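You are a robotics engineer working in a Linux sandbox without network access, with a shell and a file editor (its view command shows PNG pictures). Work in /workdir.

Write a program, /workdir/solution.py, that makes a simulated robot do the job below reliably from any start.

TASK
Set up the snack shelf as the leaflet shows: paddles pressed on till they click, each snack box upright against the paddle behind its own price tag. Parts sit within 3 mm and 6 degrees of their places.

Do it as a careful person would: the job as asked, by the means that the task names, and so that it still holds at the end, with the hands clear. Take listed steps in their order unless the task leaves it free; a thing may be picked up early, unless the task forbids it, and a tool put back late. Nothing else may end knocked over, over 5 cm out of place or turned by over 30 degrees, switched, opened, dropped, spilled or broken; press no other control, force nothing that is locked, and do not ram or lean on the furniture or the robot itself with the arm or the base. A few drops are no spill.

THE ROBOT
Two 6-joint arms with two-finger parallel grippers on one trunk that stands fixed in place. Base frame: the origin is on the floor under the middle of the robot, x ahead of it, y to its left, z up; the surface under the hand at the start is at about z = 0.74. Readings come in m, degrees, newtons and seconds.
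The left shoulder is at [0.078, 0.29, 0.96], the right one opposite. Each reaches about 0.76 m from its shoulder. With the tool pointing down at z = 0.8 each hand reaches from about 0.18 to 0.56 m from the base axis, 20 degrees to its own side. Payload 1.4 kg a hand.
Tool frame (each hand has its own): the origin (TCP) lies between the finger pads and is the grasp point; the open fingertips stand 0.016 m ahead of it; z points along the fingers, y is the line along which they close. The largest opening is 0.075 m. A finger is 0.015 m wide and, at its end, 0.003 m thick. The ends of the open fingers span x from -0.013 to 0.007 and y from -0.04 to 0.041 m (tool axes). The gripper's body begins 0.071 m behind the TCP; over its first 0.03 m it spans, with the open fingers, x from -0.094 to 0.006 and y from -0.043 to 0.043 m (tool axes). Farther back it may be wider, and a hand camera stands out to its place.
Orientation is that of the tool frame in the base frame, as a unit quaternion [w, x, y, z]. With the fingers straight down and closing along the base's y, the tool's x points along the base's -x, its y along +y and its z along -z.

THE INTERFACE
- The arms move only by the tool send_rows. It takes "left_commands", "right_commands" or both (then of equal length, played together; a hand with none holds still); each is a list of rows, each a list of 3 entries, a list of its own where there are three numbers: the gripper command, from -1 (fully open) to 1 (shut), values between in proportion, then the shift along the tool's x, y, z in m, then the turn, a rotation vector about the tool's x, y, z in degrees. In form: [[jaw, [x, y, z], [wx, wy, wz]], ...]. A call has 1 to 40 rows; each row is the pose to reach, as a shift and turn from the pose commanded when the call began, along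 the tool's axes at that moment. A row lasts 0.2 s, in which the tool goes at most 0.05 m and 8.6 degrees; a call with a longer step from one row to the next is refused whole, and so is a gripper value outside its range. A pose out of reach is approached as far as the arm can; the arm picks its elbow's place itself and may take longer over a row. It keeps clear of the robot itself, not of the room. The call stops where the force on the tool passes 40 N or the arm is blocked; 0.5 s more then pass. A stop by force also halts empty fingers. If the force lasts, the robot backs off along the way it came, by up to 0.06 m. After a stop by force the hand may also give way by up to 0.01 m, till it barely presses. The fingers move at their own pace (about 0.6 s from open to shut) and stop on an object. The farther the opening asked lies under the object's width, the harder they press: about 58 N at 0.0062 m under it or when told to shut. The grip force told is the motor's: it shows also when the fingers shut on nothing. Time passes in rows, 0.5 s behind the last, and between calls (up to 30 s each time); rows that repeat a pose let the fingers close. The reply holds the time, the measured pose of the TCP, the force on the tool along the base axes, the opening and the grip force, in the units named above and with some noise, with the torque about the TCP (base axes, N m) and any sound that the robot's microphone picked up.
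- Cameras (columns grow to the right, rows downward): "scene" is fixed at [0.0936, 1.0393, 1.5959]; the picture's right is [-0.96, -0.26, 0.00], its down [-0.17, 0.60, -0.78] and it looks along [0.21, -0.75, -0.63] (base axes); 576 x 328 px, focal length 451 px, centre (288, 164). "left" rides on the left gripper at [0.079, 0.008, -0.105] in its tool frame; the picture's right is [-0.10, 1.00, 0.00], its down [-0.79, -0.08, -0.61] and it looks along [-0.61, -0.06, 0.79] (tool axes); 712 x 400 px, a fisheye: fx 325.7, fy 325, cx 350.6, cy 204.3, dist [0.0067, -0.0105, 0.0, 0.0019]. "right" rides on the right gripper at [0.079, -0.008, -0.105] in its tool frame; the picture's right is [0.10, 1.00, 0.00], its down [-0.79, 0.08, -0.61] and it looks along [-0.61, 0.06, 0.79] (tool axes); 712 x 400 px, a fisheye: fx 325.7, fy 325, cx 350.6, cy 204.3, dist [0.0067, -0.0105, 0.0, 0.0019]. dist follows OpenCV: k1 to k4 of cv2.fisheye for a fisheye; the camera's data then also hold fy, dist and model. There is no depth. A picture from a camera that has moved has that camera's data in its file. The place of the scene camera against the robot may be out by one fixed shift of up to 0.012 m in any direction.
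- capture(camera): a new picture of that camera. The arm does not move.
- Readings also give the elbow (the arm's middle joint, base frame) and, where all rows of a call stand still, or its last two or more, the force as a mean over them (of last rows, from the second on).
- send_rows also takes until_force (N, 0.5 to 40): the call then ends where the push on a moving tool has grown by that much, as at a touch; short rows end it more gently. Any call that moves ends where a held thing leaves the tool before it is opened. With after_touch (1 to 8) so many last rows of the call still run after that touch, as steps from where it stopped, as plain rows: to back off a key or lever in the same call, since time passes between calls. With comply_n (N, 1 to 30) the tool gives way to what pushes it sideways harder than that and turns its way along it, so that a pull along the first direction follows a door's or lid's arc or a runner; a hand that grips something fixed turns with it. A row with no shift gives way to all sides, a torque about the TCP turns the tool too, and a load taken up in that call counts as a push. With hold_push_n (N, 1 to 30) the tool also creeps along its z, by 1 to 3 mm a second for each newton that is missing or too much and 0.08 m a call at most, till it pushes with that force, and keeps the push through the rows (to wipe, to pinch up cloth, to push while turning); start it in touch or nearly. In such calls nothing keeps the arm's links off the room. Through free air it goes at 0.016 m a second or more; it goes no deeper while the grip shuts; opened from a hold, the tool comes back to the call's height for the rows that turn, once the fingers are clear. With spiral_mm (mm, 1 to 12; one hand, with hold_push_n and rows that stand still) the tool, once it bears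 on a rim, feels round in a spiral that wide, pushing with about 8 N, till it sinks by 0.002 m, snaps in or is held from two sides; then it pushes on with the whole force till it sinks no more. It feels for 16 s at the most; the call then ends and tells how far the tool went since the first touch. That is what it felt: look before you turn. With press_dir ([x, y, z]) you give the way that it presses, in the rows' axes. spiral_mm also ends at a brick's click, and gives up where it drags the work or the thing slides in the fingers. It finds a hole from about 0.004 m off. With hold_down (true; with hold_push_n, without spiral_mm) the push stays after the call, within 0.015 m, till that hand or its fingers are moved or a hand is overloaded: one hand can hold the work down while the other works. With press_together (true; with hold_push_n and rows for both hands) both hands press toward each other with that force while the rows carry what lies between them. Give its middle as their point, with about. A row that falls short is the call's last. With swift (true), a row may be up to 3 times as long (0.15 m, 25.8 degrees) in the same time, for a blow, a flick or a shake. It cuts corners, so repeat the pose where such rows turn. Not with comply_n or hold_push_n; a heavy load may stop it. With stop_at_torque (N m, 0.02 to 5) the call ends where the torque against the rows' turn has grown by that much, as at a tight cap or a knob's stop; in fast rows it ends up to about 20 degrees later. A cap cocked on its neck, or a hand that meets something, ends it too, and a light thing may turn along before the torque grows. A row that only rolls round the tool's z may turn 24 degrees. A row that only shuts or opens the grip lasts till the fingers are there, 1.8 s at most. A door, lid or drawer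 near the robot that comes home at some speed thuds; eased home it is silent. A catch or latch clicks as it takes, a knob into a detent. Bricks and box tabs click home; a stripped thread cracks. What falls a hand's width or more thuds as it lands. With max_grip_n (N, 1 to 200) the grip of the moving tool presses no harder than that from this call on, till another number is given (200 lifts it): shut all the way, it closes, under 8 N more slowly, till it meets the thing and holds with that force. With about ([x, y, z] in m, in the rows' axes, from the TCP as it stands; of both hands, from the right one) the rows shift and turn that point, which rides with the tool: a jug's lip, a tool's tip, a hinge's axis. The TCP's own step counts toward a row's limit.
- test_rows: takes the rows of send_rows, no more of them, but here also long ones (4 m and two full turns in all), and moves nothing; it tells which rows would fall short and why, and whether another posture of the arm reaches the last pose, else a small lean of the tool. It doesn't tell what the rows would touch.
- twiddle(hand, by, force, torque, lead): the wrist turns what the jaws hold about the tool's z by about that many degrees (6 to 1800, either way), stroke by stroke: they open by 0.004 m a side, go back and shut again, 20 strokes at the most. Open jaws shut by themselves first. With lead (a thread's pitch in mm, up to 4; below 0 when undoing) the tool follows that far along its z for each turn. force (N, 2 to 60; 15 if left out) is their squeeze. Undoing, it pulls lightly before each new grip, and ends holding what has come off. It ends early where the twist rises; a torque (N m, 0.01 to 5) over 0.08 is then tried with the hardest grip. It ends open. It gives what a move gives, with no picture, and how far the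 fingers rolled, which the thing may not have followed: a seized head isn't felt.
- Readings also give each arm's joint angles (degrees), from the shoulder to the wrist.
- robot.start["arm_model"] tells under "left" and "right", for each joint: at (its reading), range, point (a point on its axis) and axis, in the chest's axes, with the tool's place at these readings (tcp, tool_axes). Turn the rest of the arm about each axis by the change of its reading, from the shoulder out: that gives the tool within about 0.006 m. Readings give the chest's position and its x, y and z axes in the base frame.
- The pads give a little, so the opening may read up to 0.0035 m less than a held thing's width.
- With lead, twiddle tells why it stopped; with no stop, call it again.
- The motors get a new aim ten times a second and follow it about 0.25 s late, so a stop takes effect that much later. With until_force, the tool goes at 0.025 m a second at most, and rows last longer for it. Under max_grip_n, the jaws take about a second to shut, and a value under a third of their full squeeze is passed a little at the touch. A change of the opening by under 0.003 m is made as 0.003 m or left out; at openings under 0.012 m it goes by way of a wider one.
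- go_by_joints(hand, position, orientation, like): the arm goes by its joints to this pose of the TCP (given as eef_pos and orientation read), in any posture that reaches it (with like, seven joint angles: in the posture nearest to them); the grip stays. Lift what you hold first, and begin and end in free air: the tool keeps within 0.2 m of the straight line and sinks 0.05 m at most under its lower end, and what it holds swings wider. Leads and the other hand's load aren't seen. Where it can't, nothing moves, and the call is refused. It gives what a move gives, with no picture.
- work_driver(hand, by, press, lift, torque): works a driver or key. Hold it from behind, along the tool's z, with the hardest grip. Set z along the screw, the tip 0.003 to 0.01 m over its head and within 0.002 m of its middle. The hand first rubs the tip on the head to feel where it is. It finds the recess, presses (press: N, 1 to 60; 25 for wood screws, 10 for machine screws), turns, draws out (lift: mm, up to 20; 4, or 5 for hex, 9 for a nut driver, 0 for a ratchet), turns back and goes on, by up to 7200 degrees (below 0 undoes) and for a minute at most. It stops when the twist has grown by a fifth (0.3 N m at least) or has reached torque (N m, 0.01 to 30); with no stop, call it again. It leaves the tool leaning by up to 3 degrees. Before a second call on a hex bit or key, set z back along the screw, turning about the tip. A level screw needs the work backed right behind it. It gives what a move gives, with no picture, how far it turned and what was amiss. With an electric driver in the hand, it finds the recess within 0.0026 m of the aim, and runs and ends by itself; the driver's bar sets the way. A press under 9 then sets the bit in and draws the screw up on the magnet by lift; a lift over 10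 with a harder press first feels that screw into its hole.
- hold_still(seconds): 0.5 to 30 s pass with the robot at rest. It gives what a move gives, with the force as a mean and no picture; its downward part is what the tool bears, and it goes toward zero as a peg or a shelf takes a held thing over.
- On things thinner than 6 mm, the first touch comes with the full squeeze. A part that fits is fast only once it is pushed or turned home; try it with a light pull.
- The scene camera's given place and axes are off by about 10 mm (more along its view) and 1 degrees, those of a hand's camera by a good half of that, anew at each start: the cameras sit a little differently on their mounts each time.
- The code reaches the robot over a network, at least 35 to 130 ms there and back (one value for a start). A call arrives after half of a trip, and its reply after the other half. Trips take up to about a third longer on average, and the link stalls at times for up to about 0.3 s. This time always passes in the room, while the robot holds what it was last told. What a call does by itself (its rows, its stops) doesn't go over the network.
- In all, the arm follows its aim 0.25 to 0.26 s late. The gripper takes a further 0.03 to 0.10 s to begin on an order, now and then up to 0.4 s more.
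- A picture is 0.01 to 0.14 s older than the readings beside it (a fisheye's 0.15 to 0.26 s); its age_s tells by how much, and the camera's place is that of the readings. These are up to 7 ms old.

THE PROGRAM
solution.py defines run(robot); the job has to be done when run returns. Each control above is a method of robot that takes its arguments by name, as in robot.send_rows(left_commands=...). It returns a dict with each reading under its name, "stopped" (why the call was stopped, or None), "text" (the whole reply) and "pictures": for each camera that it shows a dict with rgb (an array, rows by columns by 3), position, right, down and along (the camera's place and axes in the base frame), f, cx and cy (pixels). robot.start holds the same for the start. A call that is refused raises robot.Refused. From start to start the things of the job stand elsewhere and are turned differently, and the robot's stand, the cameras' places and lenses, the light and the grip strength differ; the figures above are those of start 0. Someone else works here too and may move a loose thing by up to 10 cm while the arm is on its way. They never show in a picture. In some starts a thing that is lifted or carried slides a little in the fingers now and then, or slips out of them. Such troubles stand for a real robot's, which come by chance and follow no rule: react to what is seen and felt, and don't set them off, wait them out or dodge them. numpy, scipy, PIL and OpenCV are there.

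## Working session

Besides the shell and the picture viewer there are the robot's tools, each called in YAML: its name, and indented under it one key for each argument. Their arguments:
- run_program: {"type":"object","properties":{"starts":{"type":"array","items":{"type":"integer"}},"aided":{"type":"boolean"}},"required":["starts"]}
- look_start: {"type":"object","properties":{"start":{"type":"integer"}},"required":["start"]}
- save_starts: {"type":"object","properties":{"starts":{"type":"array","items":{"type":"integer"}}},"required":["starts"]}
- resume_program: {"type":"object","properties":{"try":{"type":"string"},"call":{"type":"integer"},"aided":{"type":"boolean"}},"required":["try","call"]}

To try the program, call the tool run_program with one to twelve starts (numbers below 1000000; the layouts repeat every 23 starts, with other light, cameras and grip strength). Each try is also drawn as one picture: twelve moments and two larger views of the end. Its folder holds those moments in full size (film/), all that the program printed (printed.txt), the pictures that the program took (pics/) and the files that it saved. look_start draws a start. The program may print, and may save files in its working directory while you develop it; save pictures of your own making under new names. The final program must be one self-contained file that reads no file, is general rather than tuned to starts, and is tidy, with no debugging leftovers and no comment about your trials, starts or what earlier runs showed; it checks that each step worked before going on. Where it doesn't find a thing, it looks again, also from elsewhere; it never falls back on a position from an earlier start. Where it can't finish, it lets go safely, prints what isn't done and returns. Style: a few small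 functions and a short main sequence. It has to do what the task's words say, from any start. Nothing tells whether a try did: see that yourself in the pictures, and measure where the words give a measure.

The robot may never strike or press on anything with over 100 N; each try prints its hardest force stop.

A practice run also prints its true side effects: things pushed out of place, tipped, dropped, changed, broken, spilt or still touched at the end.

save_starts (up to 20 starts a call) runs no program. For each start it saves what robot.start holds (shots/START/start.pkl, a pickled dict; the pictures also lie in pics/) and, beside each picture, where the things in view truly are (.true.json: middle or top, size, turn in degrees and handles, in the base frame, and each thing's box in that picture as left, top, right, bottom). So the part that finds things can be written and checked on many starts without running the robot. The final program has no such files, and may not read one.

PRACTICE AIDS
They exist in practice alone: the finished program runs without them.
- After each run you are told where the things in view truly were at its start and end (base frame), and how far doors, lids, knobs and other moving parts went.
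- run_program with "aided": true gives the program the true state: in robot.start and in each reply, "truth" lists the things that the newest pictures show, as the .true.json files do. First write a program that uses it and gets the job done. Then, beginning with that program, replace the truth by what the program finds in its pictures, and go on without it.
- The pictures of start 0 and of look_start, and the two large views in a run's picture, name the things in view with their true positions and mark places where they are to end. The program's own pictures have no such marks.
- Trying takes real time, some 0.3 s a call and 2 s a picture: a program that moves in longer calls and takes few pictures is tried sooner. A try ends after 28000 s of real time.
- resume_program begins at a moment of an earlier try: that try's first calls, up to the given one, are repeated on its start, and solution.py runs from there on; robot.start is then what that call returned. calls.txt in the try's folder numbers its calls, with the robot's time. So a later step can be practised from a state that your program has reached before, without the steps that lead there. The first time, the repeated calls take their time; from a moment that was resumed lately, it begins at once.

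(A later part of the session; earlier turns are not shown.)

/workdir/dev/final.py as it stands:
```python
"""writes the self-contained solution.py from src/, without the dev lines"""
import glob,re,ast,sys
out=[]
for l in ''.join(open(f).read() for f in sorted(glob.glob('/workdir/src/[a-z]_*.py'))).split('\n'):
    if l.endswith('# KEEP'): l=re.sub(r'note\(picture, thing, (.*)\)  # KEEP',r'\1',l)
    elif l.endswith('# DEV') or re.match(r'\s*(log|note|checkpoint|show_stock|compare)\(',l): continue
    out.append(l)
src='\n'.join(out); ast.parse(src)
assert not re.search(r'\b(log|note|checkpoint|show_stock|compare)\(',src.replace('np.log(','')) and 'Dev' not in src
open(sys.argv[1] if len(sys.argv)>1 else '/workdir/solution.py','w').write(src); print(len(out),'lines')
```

```bash
cd /workdir; cat src/d_world.py | sed -n 1,210p
```

```text
# ---------------------------------------------------------------- where things are

# An arm's errors: joint offsets, their drift, sag under gravity, give under the motors' push, base shift, camera mount.
OFFSET, DRIFT, SAG, GIVE, BASE, MOUNT = np.split(np.arange(31), [6, 12, 16, 22, 25])
USUAL = np.r_[np.zeros(12), 0, -.2, 1.4, 1, -.4, -.1, -.1, -.1, -.1, -.1, np.zeros(9)]
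WANDER = np.array([.12, .15, .15, .2, .2, .2])
SPREAD = np.r_[2, 2.5, 2.5, 3, 3, 3, WANDER, .1, .15, .5, .8, [.12] * 6, 4, 4, 2, 5, 5, 9, .7, .7, .7]
ON_TABLE = np.array([1, 1, 0, 0, 0, 1])
MODEL_ERROR = np.diag([.15, .15, .15, .1, .1, .1]) ** 2


class World:
    """One Kalman filter over both arms' errors and the poses of all things."""

    def __init__(self):
        self.members, self.doubt = [], np.zeros((0, 0))

    @property
    def things(self):
        return [member for member in self.members if isinstance(member, Thing) and member.located()]

    def enrol(self, member, spread):
        member.slots = len(self.doubt) + np.arange(len(spread))
        self.members.append(member)
        self.doubt = np.pad(self.doubt, (0, len(spread)))
        self.unsettle(member.slots, np.diag(spread) ** 2)

    def unsettle(self, slots, doubt):
        self.doubt[slots] = self.doubt[:, slots] = 0
        self.doubt[np.ix_(slots, slots)] = doubt

    def state(self):
        return self.doubt.copy(), [(member, dict(vars(member))) for member in self.members]

    def restore(self, state):
        self.doubt = state[0].copy()
        for member, values in state[1]:
            vars(member).update(values)

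    def fade(self, slots, kept, spread):
        self.doubt[slots] *= kept[:, None]
        self.doubt[:, slots] *= kept
        self.doubt[slots, slots] += (1 - kept ** 2) * spread ** 2

    def view(self, picture, thing):
        """The thing in the camera's frame, and how that changes with the filter's state."""
        slots = np.unique(np.r_[picture.arm.slots, thing.chain()])
        change = np.vstack([np.zeros(len(self.doubt)), np.eye(len(self.doubt))[slots] * .01])
        poses = inv(picture.camera(change)) @ thing.pose(change)
        slopes = np.zeros((6, len(self.doubt)))
        slopes[:, slots] = step_of(inv(poses[0]) @ poses[1:]).T * 100
        return poses[0], slopes

    def solids(self, frame, but):
        return [(frame @ thing.pose(), thing.shape.boxes) for thing in self.things if thing is not but]

    def fit(self, picture, thing, tries=1):
        guess, slopes = self.view(picture, thing)
        doubt, others, fits = slopes @ self.doubt @ slopes.T + MODEL_ERROR, self.solids(inv(picture.camera()), thing), []
        while not fits or len(fits) < tries and fits[-1].spread > 2 and fits[-1].support < .85:
            fits.append(Fit(picture, thing.shape, guess, doubt, others, len(fits)))
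        return max(fits, key=lambda fit: fit.support)

    def learn(self, picture, thing, fit):
        soften = inv(np.eye(6) + fit.sureness @ MODEL_ERROR)
        sureness, pull, done = soften @ fit.sureness, soften @ fit.pull, np.zeros(len(self.doubt))
        for _ in range(2):
            now, slopes = self.view(picture, thing)
            gain = self.doubt @ slopes.T @ inv(np.eye(6) + sureness @ slopes @ self.doubt @ slopes.T)
            change = gain @ (pull - sureness @ (step_of(inv(fit.pose) @ now) - slopes @ done))
            for member in self.members:
                member.shift((change - done)[member.slots])
            done = change
        self.doubt -= gain @ sureness @ slopes @ self.doubt
        self.doubt = (self.doubt + self.doubt.T) / 2

    def measure(self, picture, thing, least=.55, tries=3):
        """Corrects the estimates by what the picture shows of the thing, if the fit is good."""
        fit = self.fit(picture, thing, tries)
        fit.good = fit.support > least and fit.surprise < 6
        if fit.good:
            self.learn(picture, thing, fit)
        return fit


class Thing:
    """A shape at a pose that is kept relative to its bearer: the table (None), another thing or an arm."""

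    def __init__(self, world, kind, bearer=None):
        self.world, self.kind, self.shape, self.local, self.bearer = world, kind, kind.shape, np.eye(4), bearer
        self.known, self.latched, self.passing, self.planned, self.beneath = False, False, False, None, None
        world.enrol(self, np.zeros(6))

    def located(self):
        return self.known and (not isinstance(self.bearer, Thing) or self.bearer.located())

    def pose(self, change=None):
        local = self.local if change is None else self.local @ pose_of(change[..., self.slots])
        return local if self.bearer is None else self.bearer.pose(change) @ local

    def chain(self):
        return self.slots if self.bearer is None else np.r_[self.slots, self.bearer.chain()]

    def shift(self, step):
        self.local = self.local @ pose_of(step)

    def slip(self):
        """How far it sits in the hand from the grip that was planned."""
        return norm(step_of(self.local @ self.planned))

    def put(self, bearer, local, spread):
        """Starts the estimate anew."""
        self.bearer, self.local = bearer, local
        self.world.unsettle(self.slots, 0)
        self.loosen(spread)

    def loosen(self, spread):
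        """Adds doubt along the bearer's axes: about the TCP when in a hand, else about the thing's own origin."""
        axes = inv(self.local) @ (np.eye(4) if isinstance(self.bearer, Linkage) else move(*self.local[:3, 3]))
        slopes = step_of(axes @ pose_of(np.eye(6) * .01) @ inv(axes)).T * 100 * spread
        self.world.doubt[np.ix_(self.slots, self.slots)] += slopes @ slopes.T


class Linkage:
    """An arm's readings and what is known of their errors."""

    def __init__(self, world, name, start):
        self.world, self.name, self.side, self.errors = world, name, SIDE[name], USUAL.copy()
        world.enrol(self, SPREAD)
        self.read(start)
        self.aim, self.table_colour = self.q, None
        shot = start['pictures'][name]
        camera = move(*np.array(shot['position']) * 1000 - [0, 0, TABLE])
        camera[:3, :3] = Rotation.from_matrix(np.c_[shot['right'], shot['down'], shot['along']]).as_matrix()
        self.bracket = inv(forward(self.side, self.q)) @ camera

    def read(self, reply):
        """Takes the joint angles, sharpened by the finer reading of the tool's pose."""
        tool = move(*np.array(reply[self.name + '_eef_pos']) * 1000 - [0, 0, TABLE])
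        tool[:3, :3] = Rotation.from_quat(np.roll(reply[self.name + '_orientation'], -1)).as_matrix()
        q, trust = np.delete(reply[self.name + '_joint angles'], 2), np.repeat([.3, .6], 3)
        back = inv(forward(self.side, q))
        slopes = step_of(back @ forward(self.side, q + np.eye(6) * .01)) * 100 * trust
        self.q = q + np.linalg.solve(slopes @ slopes.T + np.eye(6), slopes @ (trust * step_of(back @ tool)))
        self.gap = reply[self.name + '_finger_gap'] * 1000

    def misreading(self, q, errors):
        """What to add to joint readings to get the true angles."""
        upper, fore, dip = np.radians(np.moveaxis(np.cumsum(q[..., 1:4], -1), -1, 0))
        wrist = 1.6 * np.sin(dip)
        elbow = wrist + 5.2 * np.sin(fore - .24)
        loads = np.stack([elbow + 8.6 * np.sin(upper), elbow, wrist, .5 * np.cos(dip) * -np.cos(np.radians(q[..., 4]))], -1)
        return errors[..., OFFSET] + errors[..., DRIFT] + (errors[..., SAG] * loads) @ np.eye(6)[1:5]

    def pose(self, change=None, moment=None):
        """The tool's true pose, now or at the moment of a picture."""
        moment, errors = moment or self, self.errors + (0 if change is None else change[..., self.slots])
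        q = moment.q + self.misreading(moment.q, errors) + errors[..., GIVE] * np.clip(moment.aim - moment.q, -2, 2)
        return move(*np.moveaxis(errors[..., BASE], -1, 0)) @ forward(self.side, q)

    def poses_at(self, q):
        return move(*self.errors[BASE]) @ forward(self.side, q + self.misreading(q, self.errors))

    def joints_for(self, tool):
        """The readings at which the tool truly has this pose."""
        true = backward(self.side, move(*-self.errors[BASE]) @ tool)
        rough = true - self.misreading(true - self.errors[OFFSET], self.errors)
        return true - self.misreading(rough, self.errors)

    def mount(self, change=None):
        return self.bracket @ pose_of(self.errors[MOUNT] + (0 if change is None else change[..., self.slots[MOUNT]]))

    def chain(self):
        return self.slots

    def shift(self, step):
        self.errors = self.errors + step

    def drift(self, moved):
        kept = np.full(6, np.exp(-norm(moved) / 30))
        self.errors = self.errors.copy()
        self.errors[DRIFT] *= kept
        self.world.fade(self.slots[DRIFT], kept, WANDER)


def finger_shape(gap):
    outer = [(7, 3.8, 9.2), (6.9, 5.2, 1.2), (7, 7.6, -12.7), (7, 11, -20.8), (6.8, 16.6, -33.8), (6.7, 21.3, -44.8)]
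    inner = [(-2.6, 0, 14.5), (-16.3, .3, 2.2), (-29.5, 1.1, -13.8), (-46.8, 2.3, -32.8)]
    edges = []
    for (line, out), side in itertools.product([(outer, 1), (inner, -1)], (-1, 1)):
        line = (np.array(line) + [0, gap / 2, 0]) * [1, side, 1]
        edges += [(a, b, (0, side * out, 0), (1, 0, 0), (DARK, -1, 0)) for a, b in zip(line, line[1:])]
    return Shape([(0, 0, 0, 0, 0, 0)], edges, spacing=1.2)


def calibrate_camera(world, pictures):
    """Finds the table's colour, and the camera's place from the fingers, which stand out in the pictures' mean."""
    table, seen = grid(range(220, 560, 10), range(-400, 401, 10), [0]), []
    for picture in pictures:
        where = picture.at(picture.project(carry(inv(picture.camera()), table)))
        seen += list(picture.smooth()[where][picture.free[where]])
    seen = np.log(np.array(seen) + 12)
    pictures[0].arm.table_colour = seen[np.argsort(seen[:, 0] - seen[:, 2])[len(seen) // 20:len(seen) // 2]].mean(0)
    mean = copy.copy(pictures[-1])
    mean.rgb, mean.maps = np.mean([picture.rgb for picture in pictures], 0), {}
    mean.free = np.ones_like(mean.free)
    fingers = Thing(world, Kind('fingers', finger_shape(mean.gap), []), mean.arm)
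    world.measure(mean, fingers, .45)
```

```bash
cd /workdir; dev/py final.py; awk 'length>140' solution.py; wc -l solution.py; cp solution.py keep/solution_053.py; rm -rf keep/src_053; cp -r src keep/src_053; diff keep/solution_047.py solution.py; python3 -m pyflakes solution.py 2>&1 | head
```

```text
1644 lines
1643 solution.py
261a262
>     Sides are the rolls at which it may also be put down while it is being righted.
264c265
<     def __init__(self, name, shape, rests, ways=(), force=0, turns=(0,), falls=()):
---
>     def __init__(self, name, shape, rests, ways=(), force=0, turns=(0,), falls=(), sides=()):
266a268
>         self.stands = [rest for rest, _ in rests + [self.fallen(turn(1, roll), 0) for roll in sides]]
272c274,275
<         return rest, {carry(rest, points[abs(points[:, 2] - level) < 7])[:, 2].mean(): colour for level, colour in self.rests[0][1].items()}
---
>         return rest, {round(carry(rest, points[abs(points[:, 2] - level) < 7])[:, 2].mean()): colour
>                       for level, colour in reversed(self.rests[0][1].items())}  # at one height, the colour of its foot counts
285c288
<              + grips(1, 9, [(0, 64, 27.5)], 14, 4), 200,
---
>              + grips(1, 9, [(0, 64, 27.5)], 14, 4) + grips(2, 13.5, [(x, 0, 6.75) for x in (-9, 9)], 20, 1), 200, sides=(-90, 90),
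838c841,842
<             if try_pose(world, missing[0], pose, chart, 3, fallen) > (.72 if kind is SHELF else .62) and not overlaps(world, missing[0]):
---
>             enough = .72 if kind is SHELF or fallen else .62
>             if try_pose(world, missing[0], pose, chart, 3, fallen) > enough and not overlaps(world, missing[0]):
1126,1127c1130,1135
<         self.blame = {arm: sum(5 * (norm(step_of(inv(grip) @ self.grips), axis=1) < 25) for *who, grip in failures if who == [arm, part])
<                       for arm in arms}
---
>         self.blame = {arm: sum(self.likeness(grip) for *who, grip in failures if who == [arm, part]) for arm in arms}
> 
>     def likeness(self, failed):
>         """What a failed grip adds to the cost of each grip."""
>         apart = norm(step_of(inv(failed) @ self.grips), axis=1)
>         return 5 * (apart < 25) + 2 * (apart < 5)
1168c1176
<         for rest, _ in self.part.kind.rests:
---
>         for rest in self.part.kind.stands:
1338c1346
<         self.take_stock(pictures, [(1, WARM), (1, WAN)], fallen=True)
---
>         self.take_stock(pictures, [(2, WARM), (2, WAN)], fallen=True)
python3.13: No module named pyflakes
```

run_program:
  starts: [218,219,220,221,222,223]

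```text
start 218: the program ran to its end; ended at 3814 s after 1441 calls; force stops 0; side effects: snack pack3 broken; picture: runs/053_start218/film.png
truly, at the start (base frame, m): spare snack shelf middle [0.462, -0.104, 0.775], turned 173.0 degrees; lane divider middle [0.597, -0.252, 0.775], turned -91.0 degrees; lane divider middle [0.597, -0.296, 0.775], turned -91.0 degrees; pusher track middle [0.584, 0.065, 0.755], turned 86.0 degrees; yellow price tag middle [0.371, -0.371, 0.761], turned -79.0 degrees; yellow oat bites box middle [0.435, 0.306, 0.787], turned 22.0 degrees; pusher track middle [0.356, 0.178, 0.755], turned 13.0 degrees; red price tag middle [0.3, -0.385, 0.761], turned -79.0 degrees; red raisins box middle [0.507, 0.328, 0.787], turned -90.0 degrees; pusher track middle [0.724, 0.248, 0.755], turned 111.0 degrees; green price tag middle [0.336, -0.378, 0.761], turned -79.0 degrees; green apple chips box middle [0.483, -0.397, 0.787], turned -78.0 degrees; pusher paddle middle [0.641, -0.453, 0.777], turned -111.0 degrees; pusher paddle middle [0.561, -0.42, 0.777], turned -62.0 degrees; pusher paddle middle [0.42, -0.528, 0.777], turned -92.0 degrees; tag block middle [0.336, -0.378, 0.747], turned -79.0 degrees
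truly, at the end (base frame, m): spare snack shelf middle [0.464, -0.105, 0.775], turned 173.0 degrees; lane divider middle [0.419, -0.106, 0.783], turned -7.0 degrees; lane divider middle [0.508, -0.116, 0.783], turned -7.0 degrees; pusher track middle [0.463, -0.111, 0.767], turned 173.0 degrees; yellow price tag middle [0.563, -0.029, 0.775], turned -7.0 degrees; yellow oat bites box middle [0.546, -0.151, 0.813], turned -7.0 degrees; red price tag middle [0.473, -0.019, 0.781], turned -7.0 degrees; red raisins box middle [0.458, -0.14, 0.813], turned 173.0 degrees; pusher track middle [0.387, -0.105, 0.774], turned 168.0 degrees; green apple chips box middle [0.35, -0.121, 0.823], turned -114.0 degrees; pusher paddle middle [0.382, -0.165, 0.811], turned 169.0 degrees; pusher paddle middle [0.455, -0.171, 0.804], turned 173.0 degrees; tag block middle [0.339, -0.378, 0.747], turned -79.0 degrees; divider rack middle [0.597, -0.274, 0.75], turned -1.0 degrees
Not in place: yellow box, green box

start 219: the program ran to its end; ended at 2616 s after 1311 calls; force stops 0; side effects: none; picture: runs/053_start219/film.png
truly, at the start (base frame, m): spare snack shelf middle [0.508, -0.134, 0.775], turned 14.0 degrees; lane divider middle [0.458, -0.298, 0.775], turned -87.0 degrees; lane divider middle [0.461, -0.342, 0.775], turned -87.0 degrees; pusher track middle [0.573, 0.089, 0.755], turned -85.0 degrees; yellow price tag middle [0.399, -0.411, 0.761], turned -84.0 degrees; yellow oat bites box middle [0.412, 0.276, 0.787], turned -83.0 degrees; pusher track middle [0.557, 0.186, 0.755], turned -106.0 degrees; red price tag middle [0.327, -0.419, 0.761], turned -84.0 degrees; red raisins box middle [0.483, 0.299, 0.787], turned 8.0 degrees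; pusher track middle [0.459, 0.418, 0.755], turned 76.0 degrees; green price tag middle [0.363, -0.415, 0.761], turned -84.0 degrees; green apple chips box middle [0.421, -0.524, 0.787], turned 41.0 degrees; pusher paddle middle [0.637, -0.388, 0.753], turned 14.0 degrees; pusher paddle middle [0.483, -0.43, 0.777], turned -105.0 degrees; pusher paddle middle [0.522, -0.505, 0.777], turned -77.0 degrees; tag block middle [0.363, -0.415, 0.747], turned -84.0 degrees
truly, at the end (base frame, m): spare snack shelf middle [0.508, -0.134, 0.775], turned 14.0 degrees; lane divider middle [0.463, -0.139, 0.783], turned -166.0 degrees; lane divider middle [0.551, -0.118, 0.783], turned -166.0 degrees; pusher track middle [0.419, -0.15, 0.767], turned 15.0 degrees; yellow price tag middle [0.441, -0.24, 0.775], turned -166.0 degrees; yellow oat bites box middle [0.413, -0.121, 0.813], turned -166.0 degrees; pusher track middle [0.507, -0.128, 0.767], turned 15.0 degrees; red raisins box middle [0.516, -0.164, 0.784], turned 13.0 degrees; pusher track middle [0.595, -0.106, 0.767], turned 14.0 degrees; green price tag middle [0.616, -0.196, 0.775], turned 14.0 degrees; green apple chips box middle [0.585, -0.078, 0.813], turned -166.0 degrees; pusher paddle middle [0.491, -0.069, 0.804], turned 14.0 degrees; pusher paddle middle [0.58, -0.047, 0.804], turned 14.0 degrees; pusher paddle middle [0.404, -0.091, 0.804], turned 14.0 degrees; tag block middle [0.367, -0.413, 0.747], turned -84.0 degrees; divider rack middle [0.459, -0.319, 0.75], turned 3.0 degrees
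Not in place: red box

start 220: the program ran to its end; ended at 1088 s after 460 calls; force stops 0; side effects: none; picture: runs/053_start220/film.png
truly, at the start (base frame, m): spare snack shelf middle [0.494, -0.062, 0.775], turned -84.0 degrees; lane divider middle [0.457, -0.256, 0.775], turned -93.0 degrees; lane divider middle [0.455, -0.3, 0.775], turned -93.0 degrees; pusher track middle [0.521, 0.173, 0.755], turned 86.0 degrees; yellow price tag middle [0.491, -0.365, 0.761], turned -90.0 degrees; yellow oat bites box middle [0.341, 0.393, 0.787], turned -54.0 degrees; pusher track middle [0.332, 0.021, 0.755], turned 170.0 degrees; red price tag middle [0.419, -0.365, 0.761], turned -90.0 degrees; red raisins box middle [0.396, 0.273, 0.787], turned -97.0 degrees; pusher track middle [0.653, 0.278, 0.755], turned -175.0 degrees; green price tag middle [0.455, -0.365, 0.761], turned -90.0 degrees; green apple chips box middle [0.479, -0.493, 0.787], turned -78.0 degrees; pusher paddle middle [0.6, -0.322, 0.777], turned -88.0 degrees; pusher paddle middle [0.596, -0.392, 0.777], turned -92.0 degrees; pusher paddle middle [0.564, -0.473, 0.777], turned -53.0 degrees; tag block middle [0.455, -0.365, 0.747], turned -90.0 degrees
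truly, at the end (base frame, m): spare snack shelf middle [0.494, -0.062, 0.775], turned -84.0 degrees; lane divider middle [0.504, -0.106, 0.783], turned -84.0 degrees; lane divider middle [0.495, -0.016, 0.783], turned -84.0 degrees; pusher track middle [0.491, 0.028, 0.767], turned -85.0 degrees; yellow price tag middle [0.398, 0.019, 0.775], turned -84.0 degrees; yellow oat bites box middle [0.52, 0.029, 0.813], turned -85.0 degrees; pusher track middle [0.509, -0.15, 0.767], turned -84.0 degrees; red price tag middle [0.408, -0.071, 0.775], turned -84.0 degrees; red raisins box middle [0.53, -0.058, 0.813], turned -84.0 degrees; pusher track middle [0.5, -0.061, 0.767], turned -85.0 degrees; green price tag middle [0.416, -0.161, 0.775], turned -84.0 degrees; green apple chips box middle [0.538, -0.146, 0.813], turned -84.0 degrees; pusher paddle middle [0.569, -0.144, 0.804], turned -84.0 degrees; pusher paddle middle [0.552, 0.034, 0.804], turned -85.0 degrees; tag block middle [0.45, -0.364, 0.747], turned -90.0 degrees; divider rack middle [0.456, -0.28, 0.75], turned -4.0 degrees
The shelf is set up.

start 221: the program ran to its end; ended at 1174 s after 479 calls; force stops 0; side effects: none; picture: runs/053_start221/film.png
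truly, at the start (base frame, m): spare snack shelf middle [0.493, 0.094, 0.775], turned -89.0 degrees; lane divider middle [0.444, -0.089, 0.775], turned -96.0 degrees; lane divider middle [0.439, -0.133, 0.775], turned -96.0 degrees; pusher track middle [0.424, 0.316, 0.755], turned 118.0 degrees; yellow price tag middle [0.481, -0.227, 0.761], turned -90.0 degrees; yellow oat bites box middle [0.378, 0.56, 0.787], turned -56.0 degrees; pusher track middle [0.619, 0.362, 0.755], turned -29.0 degrees; red price tag middle [0.409, -0.227, 0.761], turned -90.0 degrees; red raisins box middle [0.476, 0.593, 0.787], turned -23.0 degrees; pusher track middle [0.377, 0.445, 0.755], turned -80.0 degrees; green price tag middle [0.445, -0.227, 0.761], turned -90.0 degrees; green apple chips box middle [0.353, -0.32, 0.787], turned -119.0 degrees; pusher paddle middle [0.62, -0.172, 0.777], turned -91.0 degrees; pusher paddle middle [0.566, -0.227, 0.777], turned -72.0 degrees; pusher paddle middle [0.653, -0.287, 0.777], turned -105.0 degrees; tag block middle [0.445, -0.227, 0.747], turned -90.0 degrees
truly, at the end (base frame, m): spare snack shelf middle [0.493, 0.094, 0.775], turned -89.0 degrees; lane divider middle [0.498, 0.139, 0.783], turned -89.0 degrees; lane divider middle [0.5, 0.05, 0.783], turned -88.0 degrees; pusher track middle [0.499, 0.095, 0.767], turned -89.0 degrees; yellow price tag middle [0.404, 0.181, 0.775], turned -89.0 degrees; yellow oat bites box middle [0.527, 0.184, 0.813], turned -88.0 degrees; pusher track middle [0.497, 0.185, 0.767], turned -88.0 degrees; red price tag middle [0.406, 0.091, 0.775], turned -88.0 degrees; red raisins box middle [0.528, 0.097, 0.813], turned -88.0 degrees; pusher track middle [0.501, 0.004, 0.767], turned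 -89.0 degrees; green price tag middle [0.408, 0.001, 0.775], turned -89.0 degrees; green apple chips box middle [0.531, 0.006, 0.813], turned -88.0 degrees; pusher paddle middle [0.562, 0.006, 0.804], turned -88.0 degrees; pusher paddle middle [0.558, 0.186, 0.804], turned -88.0 degrees; tag block middle [0.445, -0.226, 0.747], turned -89.0 degrees
The shelf is set up.

start 222: the program ran to its end; ended at 1143 s after 488 calls; force stops 0; side effects: none; picture: runs/053_start222/film.png
truly, at the start (base frame, m): spare snack shelf middle [0.524, 0.043, 0.775], turned -86.0 degrees; lane divider middle [0.483, -0.15, 0.775], turned -81.0 degrees; lane divider middle [0.49, -0.194, 0.775], turned -81.0 degrees; pusher track middle [0.545, 0.244, 0.755], turned -75.0 degrees; yellow price tag middle [0.491, -0.265, 0.761], turned -90.0 degrees; yellow oat bites box middle [0.405, 0.491, 0.787], turned -113.0 degrees; pusher track middle [0.327, 0.144, 0.755], turned 12.0 degrees; red price tag middle [0.419, -0.265, 0.761], turned -90.0 degrees; red raisins box middle [0.615, 0.432, 0.787], turned -71.0 degrees; pusher track middle [0.304, 0.361, 0.755], turned -79.0 degrees; green price tag middle [0.455, -0.265, 0.761], turned -90.0 degrees; green apple chips box middle [0.37, -0.356, 0.787], turned -42.0 degrees; pusher paddle middle [0.784, -0.196, 0.777], turned -61.0 degrees; pusher paddle middle [0.66, -0.251, 0.753], turned 99.0 degrees; pusher paddle middle [0.628, -0.338, 0.777], turned -62.0 degrees; tag block middle [0.455, -0.265, 0.747], turned -90.0 degrees
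truly, at the end (base frame, m): spare snack shelf middle [0.524, 0.043, 0.775], turned -86.0 degrees; lane divider middle [0.527, 0.088, 0.783], turned -86.0 degrees; lane divider middle [0.533, -0.001, 0.783], turned -86.0 degrees; pusher track middle [0.53, 0.043, 0.767], turned -87.0 degrees; yellow price tag middle [0.432, 0.127, 0.775], turned -86.0 degrees; yellow oat bites box middle [0.554, 0.136, 0.813], turned -87.0 degrees; pusher track middle [0.536, -0.046, 0.767], turned -86.0 degrees; red price tag middle [0.437, 0.037, 0.775], turned -86.0 degrees; red raisins box middle [0.56, 0.044, 0.813], turned -86.0 degrees; pusher track middle [0.524, 0.133, 0.767], turned -86.0 degrees; green price tag middle [0.443, -0.053, 0.775], turned -86.0 degrees; green apple chips box middle [0.565, -0.044, 0.813], turned -86.0 degrees; tag block middle [0.455, -0.265, 0.747], turned -90.0 degrees; divider rack middle [0.487, -0.173, 0.75], turned 8.0 degrees
The shelf is set up.

start 223: the program ran to its end; ended at 1255 s after 547 calls; force stops 0; side effects: none; picture: runs/053_start223/film.png
truly, at the start (base frame, m): spare snack shelf middle [0.55, 0.013, 0.775], turned -74.0 degrees; lane divider middle [0.408, -0.19, 0.775], turned -98.0 degrees; lane divider middle [0.402, -0.234, 0.775], turned -98.0 degrees; pusher track middle [0.305, 0.148, 0.755], turned -15.0 degrees; yellow price tag middle [0.485, -0.327, 0.761], turned -93.0 degrees; yellow oat bites box middle [0.353, 0.336, 0.787], turned -96.0 degrees; pusher track middle [0.471, 0.246, 0.755], turned -76.0 degrees; red price tag middle [0.413, -0.323, 0.761], turned -93.0 degrees; red raisins box middle [0.608, 0.384, 0.787], turned -91.0 degrees; pusher track middle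 [0.476, 0.352, 0.755], turned -94.0 degrees; green price tag middle [0.449, -0.325, 0.761], turned -93.0 degrees; green apple chips box middle [0.447, -0.465, 0.787], turned 56.0 degrees; pusher paddle middle [0.623, -0.348, 0.777], turned -124.0 degrees; pusher paddle middle [0.553, -0.273, 0.777], turned -111.0 degrees; pusher paddle middle [0.574, -0.434, 0.777], turned -118.0 degrees; tag block middle [0.449, -0.325, 0.747], turned -93.0 degrees
truly, at the end (base frame, m): spare snack shelf middle [0.55, 0.013, 0.775], turned -74.0 degrees; lane divider middle [0.568, -0.029, 0.783], turned -74.0 degrees; lane divider middle [0.542, 0.058, 0.783], turned -74.0 degrees; pusher track middle [0.556, 0.015, 0.767], turned -74.0 degrees; yellow price tag middle [0.442, 0.075, 0.775], turned -74.0 degrees; yellow oat bites box middle [0.56, 0.108, 0.813], turned -73.0 degrees; pusher track middle [0.531, 0.101, 0.767], turned -75.0 degrees; red price tag middle [0.467, -0.012, 0.775], turned -74.0 degrees; red raisins box middle [0.584, 0.023, 0.813], turned -75.0 degrees; pusher track middle [0.581, -0.072, 0.767], turned -75.0 degrees; green price tag middle [0.492, -0.098, 0.775], turned -74.0 degrees; green apple chips box middle [0.609, -0.065, 0.813], turned 107.0 degrees; pusher paddle middle [0.59, 0.117, 0.804], turned -73.0 degrees; tag block middle [0.45, -0.326, 0.747], turned -94.0 degrees; divider rack middle [0.406, -0.213, 0.75], turned -9.0 degrees
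The shelf is set up.
```

View /workdir/runs/053_start218/film.png

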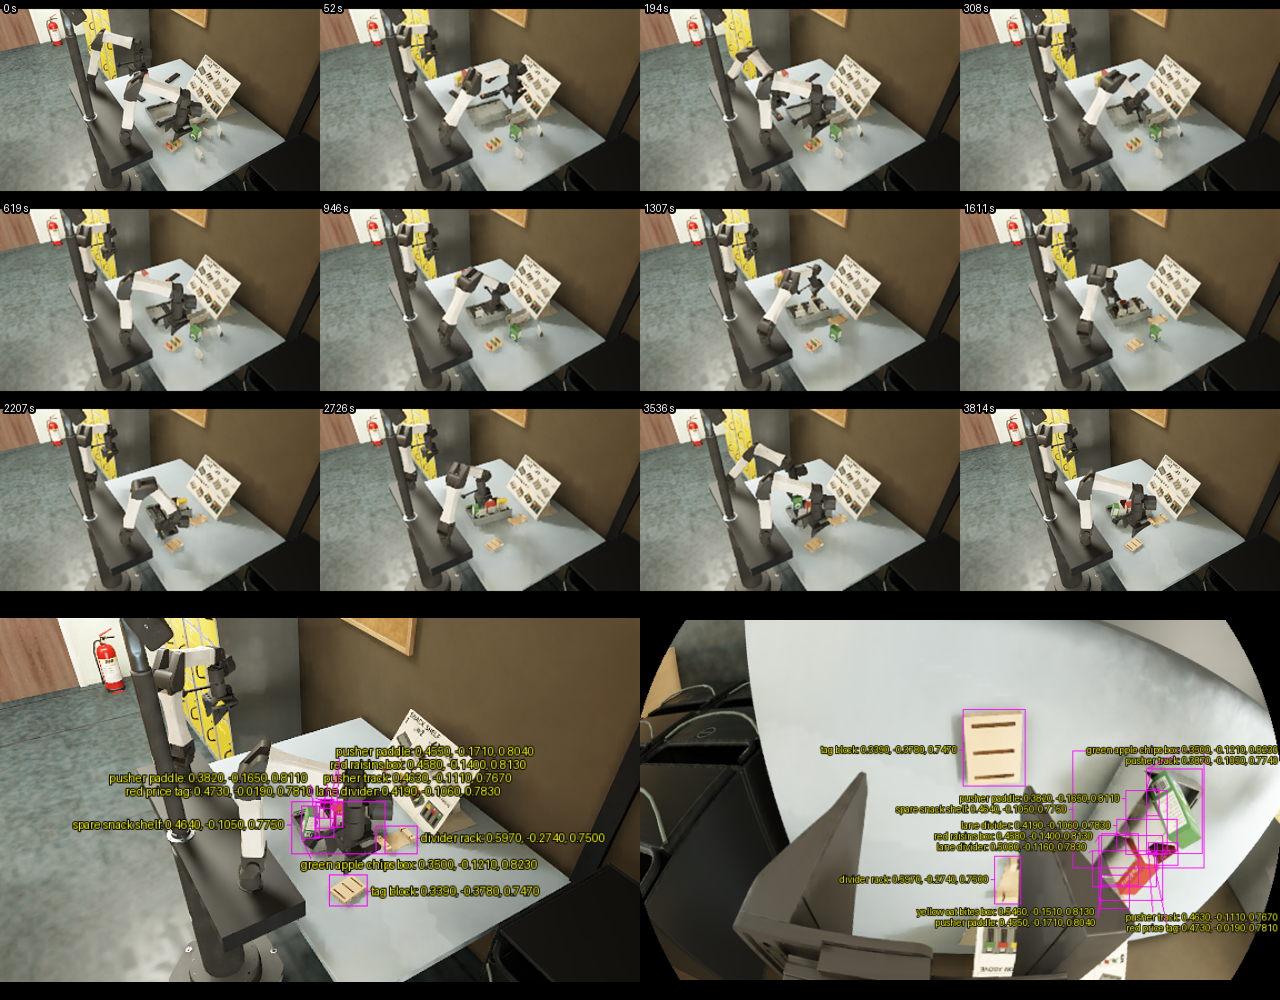

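View /workdir/runs/053_start219/film.png

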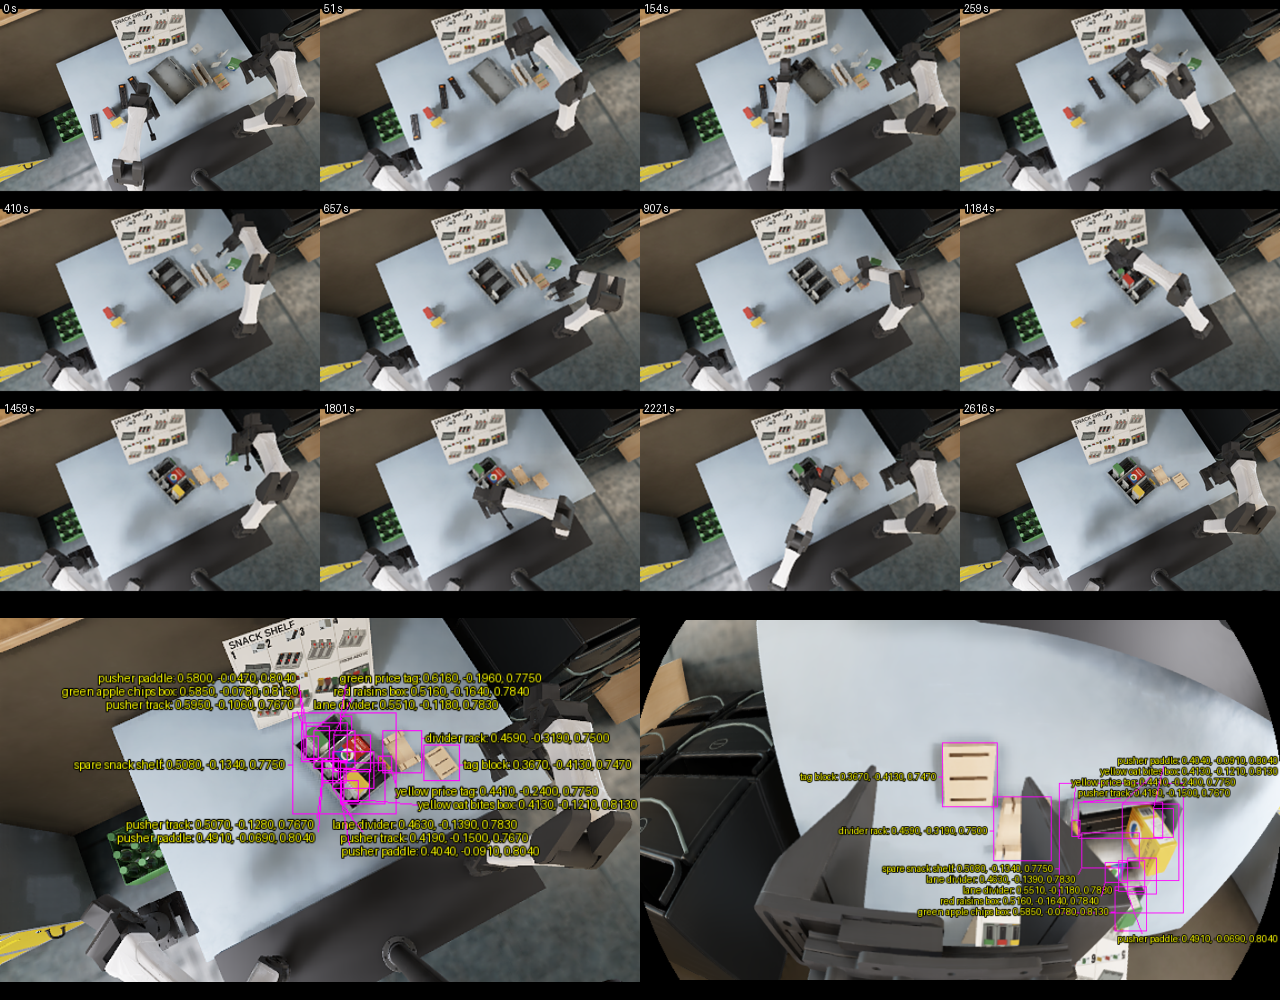

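```bash
cd /workdir; cat dev/pv.py; cat dev/ty.py; ls runs/053_start218/pics | wc -l; ls runs/053_start218/pics | grep png | tr '\n' ' '
```

```text
"""pv.py RUN t0 t1 cols scale [crop] [step]: the program's own pictures between two calls -> v/a.png"""
import sys,glob,os,cv2,numpy as np
d=glob.glob(f'/workdir/runs/{sys.argv[1]}')[0]; a,b,cols,sc=int(sys.argv[2]),int(sys.argv[3]),int(sys.argv[4]),float(sys.argv[5])
c=eval(sys.argv[6]) if len(sys.argv)>6 else (0,0,712,400); step=int(sys.argv[7]) if len(sys.argv)>7 else 1
caps=[int(l.split()[0]) for l in open(d+'/calls.txt') if l.strip().endswith('capture')]
P=sorted((p for p in glob.glob(d+'/pics/*.png') if '/000_' not in p),key=lambda p:int(os.path.basename(p).split('_')[0]))
print(len(caps),len(P)); ims=[]
for k,p in [(k,p) for k,p in zip(caps,P) if a<=k<=b][::step]:
    im=cv2.resize(cv2.imread(p)[c[1]:c[3],c[0]:c[2]],None,fx=sc,fy=sc,interpolation=cv2.INTER_AREA); cv2.putText(im,f'{k}{os.path.basename(p).split("_")[1][0]}',(3,16),0,.55,(255,0,255),2); ims.append(im)
ims+=[ims[0]*0]*(-len(ims)%cols); cv2.imwrite('/workdir/v/a.png',np.vstack([np.hstack(ims[i:i+cols]) for i in range(0,len(ims),cols)]))
"""offline view of a tidy run: joint angles come from the camera's place in the pictures' json"""
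from off import *
import glob,os,json
class Tidy:
    Refused=Exception
    def __init__(s,run):
        s.d=d='/workdir/runs/'+run; s.n=int(d.split('start')[1])
        s.start=pickle.load(open(d+'/start.pkl' if os.path.exists(d+'/start.pkl') else f'/workdir/shots/{s.n}/start.pkl','rb'))
        caps=[int(l.split()[0]) for l in open(d+'/calls.txt') if l.strip().endswith('capture')]
        s.files=dict(zip(caps,sorted((p for p in glob.glob(d+'/pics/*.png') if '/000_' not in p),key=lambda p:int(os.path.basename(p).split('_')[0]))))
        s.job=Job(s)
    def picture(s,call,gap=75,close=False):
        p=s.files[call]; j=json.load(open(p[:-3]+'json')); arm=s.job.arms['right' in os.path.basename(p)]
        C=move(*np.array(j['position'])*1000-[0,0,TABLE]); C[:3,:3]=Rotation.from_matrix(np.c_[j['right'],j['down'],j['along']]).as_matrix()
        q=backward(arm.side,C@inv(arm.bracket)); arm.drift(q-arm.q); arm.q=arm.aim=q; arm.gap=gap
        return Picture(arm,{**j,'rgb':cv2.imread(p)[:,:,::-1].copy()},close)
    def survey(s,full=True,upto=43):
        job=s.job; keep={}
        job.look_from=lambda a,v:[s.picture(c) for c,p in s.files.items() if c<=upto and a.name in os.path.basename(p)]
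        for a in job.arms: a.resume=int
        job.look_again=int; ts=job.take_stock
        def take_stock(p): keep['p']=p; return ts(p) if full else True
        job.take_stock=take_stock; job.survey(); [vars(job).pop(k,0) for k in ("take_stock","look_from","look_again")]
        return keep['p']
974
000_left.png 000_right.png 000_scene.png 005_left.png 007_left.png 010_left.png 012_left.png 014_left.png 017_left.png 019_left.png 022_left.png 024_left.png 026_left.png 030_right.png 032_right.png 035_right.png 037_right.png 039_right.png 042_right.png 044_right.png 047_right.png 049_right.png 051_right.png 055_left.png 058_left.png 060_left.png 063_left.png 066_left.png 068_left.png 070_left.png 073_left.png 075_left.png 077_left.png 080_left.png 084_right.png 086_right.png 088_right.png 092_left.png 095_left.png 1001_right.png 1006_right.png 1009_right.png 100_left.png 1014_right.png 1017_right.png 1022_right.png 1025_right.png 1026_right.png 1030_right.png 1035_right.png 103_left.png 1040_right.png 1043_right.png 1048_right.png 1052_right.png 1054_right.png 1056_right.png 105_left.png 1060_right.png 1062_right.png 1064_right.png 1068_right.png 1071_right.png 1074_right.png 1079_right.png 107_left.png 1083_right.png 1088_right.png 1091_right.png 1093_right.png 1095_right.png 1099_right.png 1101_right.png 1103_right.png 1107_right.png 1110_right.png 1113_right.png 1118_right.png 1121_right.png 1125_right.png 1129_right.png 112_left.png 1131_right.png 1133_right.png 1137_right.png 1139_right.png 1141_right.png 1145_right.png 1148_right.png 1151_right.png 1157_right.png 1160_right.png 1163_right.png 1166_right.png 116_right.png 1173_right.png 1176_right.png 1183_right.png 1186_right.png 1187_right.png 118_right.png 1191_right.png 1194_right.png 1201_right.png 1204_right.png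 1210_right.png 1213_right.png 1215_right.png 1217_right.png 1221_right.png 1223_right.png 1225_right.png 1229_right.png 1232_right.png 1236_right.png 123_right.png 1242_right.png 1246_right.png 1249_right.png 1256_right.png 125_right.png 1260_right.png 1263_right.png 1268_right.png 1272_right.png 1275_right.png 1280_right.png 1283_right.png 1287_right.png 1291_right.png 1294_right.png 1296_right.png 129_right.png 1300_right.png 1303_left.png 1305_left.png 1309_left.png 1312_left.png 1317_left.png 1322_left.png 1325_left.png 1329_left.png 132_right.png 1332_left.png 1335_left.png 1339_left.png 1341_left.png 1343_left.png 1347_left.png 1349_left.png 1353_left.png 1358_left.png 1362_left.png 1364_left.png 1367_left.png 1369_left.png 1372_left.png 1374_left.png 1378_left.png 137_right.png 1380_left.png 1382_left.png 1384_left.png 1386_left.png 1389_right.png 1391_right.png 1393_right.png 1395_right.png 1397_right.png 1399_right.png 1401_right.png 1403_right.png 1406_left.png 1408_left.png 140_right.png 1410_left.png 1412_left.png 1414_left.png 1416_left.png 1418_left.png 1420_left.png 1422_left.png 1424_left.png 1427_right.png 1429_right.png 142_right.png 1431_right.png 1433_right.png 1435_right.png 1437_right.png 1439_right.png 1441_right.png 1443_right.png 1445_right.png 1448_left.png 144_right.png 1450_left.png 1452_left.png 1454_left.png 1457_right.png 1459_right.png 1462_right.png 1464_right.png 1466_right.png 1468_right.png 146_right.png 1470_right.png 1472_right.png 1475_left.png 1477_left.png 1479_left.png 1481_left.png 1483_left.png 1485_left.png 1487_left.png 1489_left.png 1491_left.png 1493_left.png 1496_right.png 1498_right.png 149_right.png 1500_right.png 1502_right.png 1504_right.png 1506_right.png 1508_right.png 1510_right.png 1512_right.png 1514_right.png 153_right.png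 155_right.png 158_right.png 164_right.png 167_right.png 169_right.png 177_right.png 181_right.png 183_right.png 187_right.png 191_right.png 193_right.png 201_right.png 204_right.png 210_right.png 215_right.png 218_right.png 220_right.png 228_right.png 231_right.png 234_right.png 241_right.png 244_right.png 246_right.png 254_right.png 257_right.png 261_right.png 265_right.png 269_right.png 271_right.png 273_right.png 278_right.png 280_right.png 282_right.png 286_right.png 290_right.png 294_left.png 296_left.png 298_left.png 300_left.png 302_left.png 306_left.png 308_left.png 311_left.png 313_left.png 317_left.png 320_right.png 322_right.png 325_right.png 329_right.png 331_right.png 334_right.png 340_right.png 344_right.png 346_right.png 348_right.png 350_right.png 352_right.png 357_right.png 359_right.png 361_right.png 363_right.png 367_right.png 370_right.png 372_right.png 376_right.png 378_right.png 380_right.png 385_right.png 388_right.png 390_right.png 395_right.png 404_right.png 406_right.png 408_right.png 412_right.png 414_right.png 416_right.png 421_right.png 428_right.png 430_right.png 432_right.png 437_right.png 439_right.png 441_right.png 443_right.png 447_right.png 449_right.png 451_right.png 455_right.png 459_right.png 461_right.png 468_right.png 475_right.png 477_right.png 480_right.png 482_right.png 484_right.png 488_right.png 490_right.png 492_right.png 497_right.png 501_right.png 503_right.png 505_right.png 508_right.png 510_right.png 514_right.png 516_right.png 518_right.png 524_right.png 528_right.png 530_right.png 532_right.png 534_right.png 537_right.png 541_right.png 543_right.png 547_right.png 552_right.png 555_right.png 559_right.png 564_right.png 567_right.png 570_right.png 573_right.png 577_right.png 579_right.png 581_right.png 584_right.png 588_right.png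 590_right.png 593_right.png 600_right.png 603_right.png 605_right.png 612_right.png 616_right.png 618_right.png 620_right.png 624_right.png 626_right.png 629_right.png 632_right.png 635_left.png 637_left.png 639_left.png 643_right.png 645_right.png 647_right.png 649_right.png 651_right.png 653_right.png 655_right.png 657_right.png 660_right.png 664_right.png 667_right.png 669_right.png 673_right.png 677_right.png 680_left.png 682_left.png 684_left.png 686_left.png 688_left.png 690_left.png 693_right.png 695_right.png 697_right.png 699_right.png 701_right.png 703_right.png 705_right.png 708_left.png 710_left.png 712_left.png 716_left.png 720_left.png 724_left.png 726_left.png 730_left.png 732_left.png 734_left.png 738_left.png 741_left.png 746_left.png 750_left.png 755_left.png 758_left.png 763_left.png 766_left.png 768_left.png 771_left.png 774_left.png 777_left.png 782_left.png 786_left.png 789_right.png 791_right.png 796_right.png 798_right.png 803_right.png 807_right.png 809_right.png 811_right.png 815_right.png 818_right.png 821_right.png 827_right.png 830_right.png 836_right.png 839_right.png 841_right.png 843_right.png 847_right.png 849_right.png 851_right.png 855_right.png 858_right.png 861_right.png 867_right.png 871_right.png 878_right.png 882_right.png 886_right.png 892_right.png 895_right.png 899_right.png 903_right.png 906_right.png 908_right.png 912_right.png 914_right.png 916_right.png 920_right.png 923_right.png 926_right.png 930_right.png 933_right.png 938_right.png 941_right.png 947_right.png 951_right.png 954_right.png 958_right.png 961_right.png 966_right.png 969_right.png 974_right.png 977_right.png 979_right.png 981_right.png 985_right.png 988_right.png 990_right.png 994_right.png 997_right.png 
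```

```bash
cd /workdir; awk '{print $1,$2}' runs/053_start219/calls.txt | awk 'NR%60==0' | tr '\n' ';'; dev/py pv.py 053_start219 470 720 8 .42 "(140,20,580,400)"
```

```text
60 131.9;120 285.7;180 434.1;240 567.5;300 721.8;360 871.5;420 1004.4;480 1157.5;540 1282.8;600 1441.3;660 1573.0;720 1705.6;780 1801.2;840 1894.3;900 1974.9;960 2072.7;1020 2171.1;1080 2287.4;1140 2382.6;1200 2470.8;1260 2546.5;534 534
```

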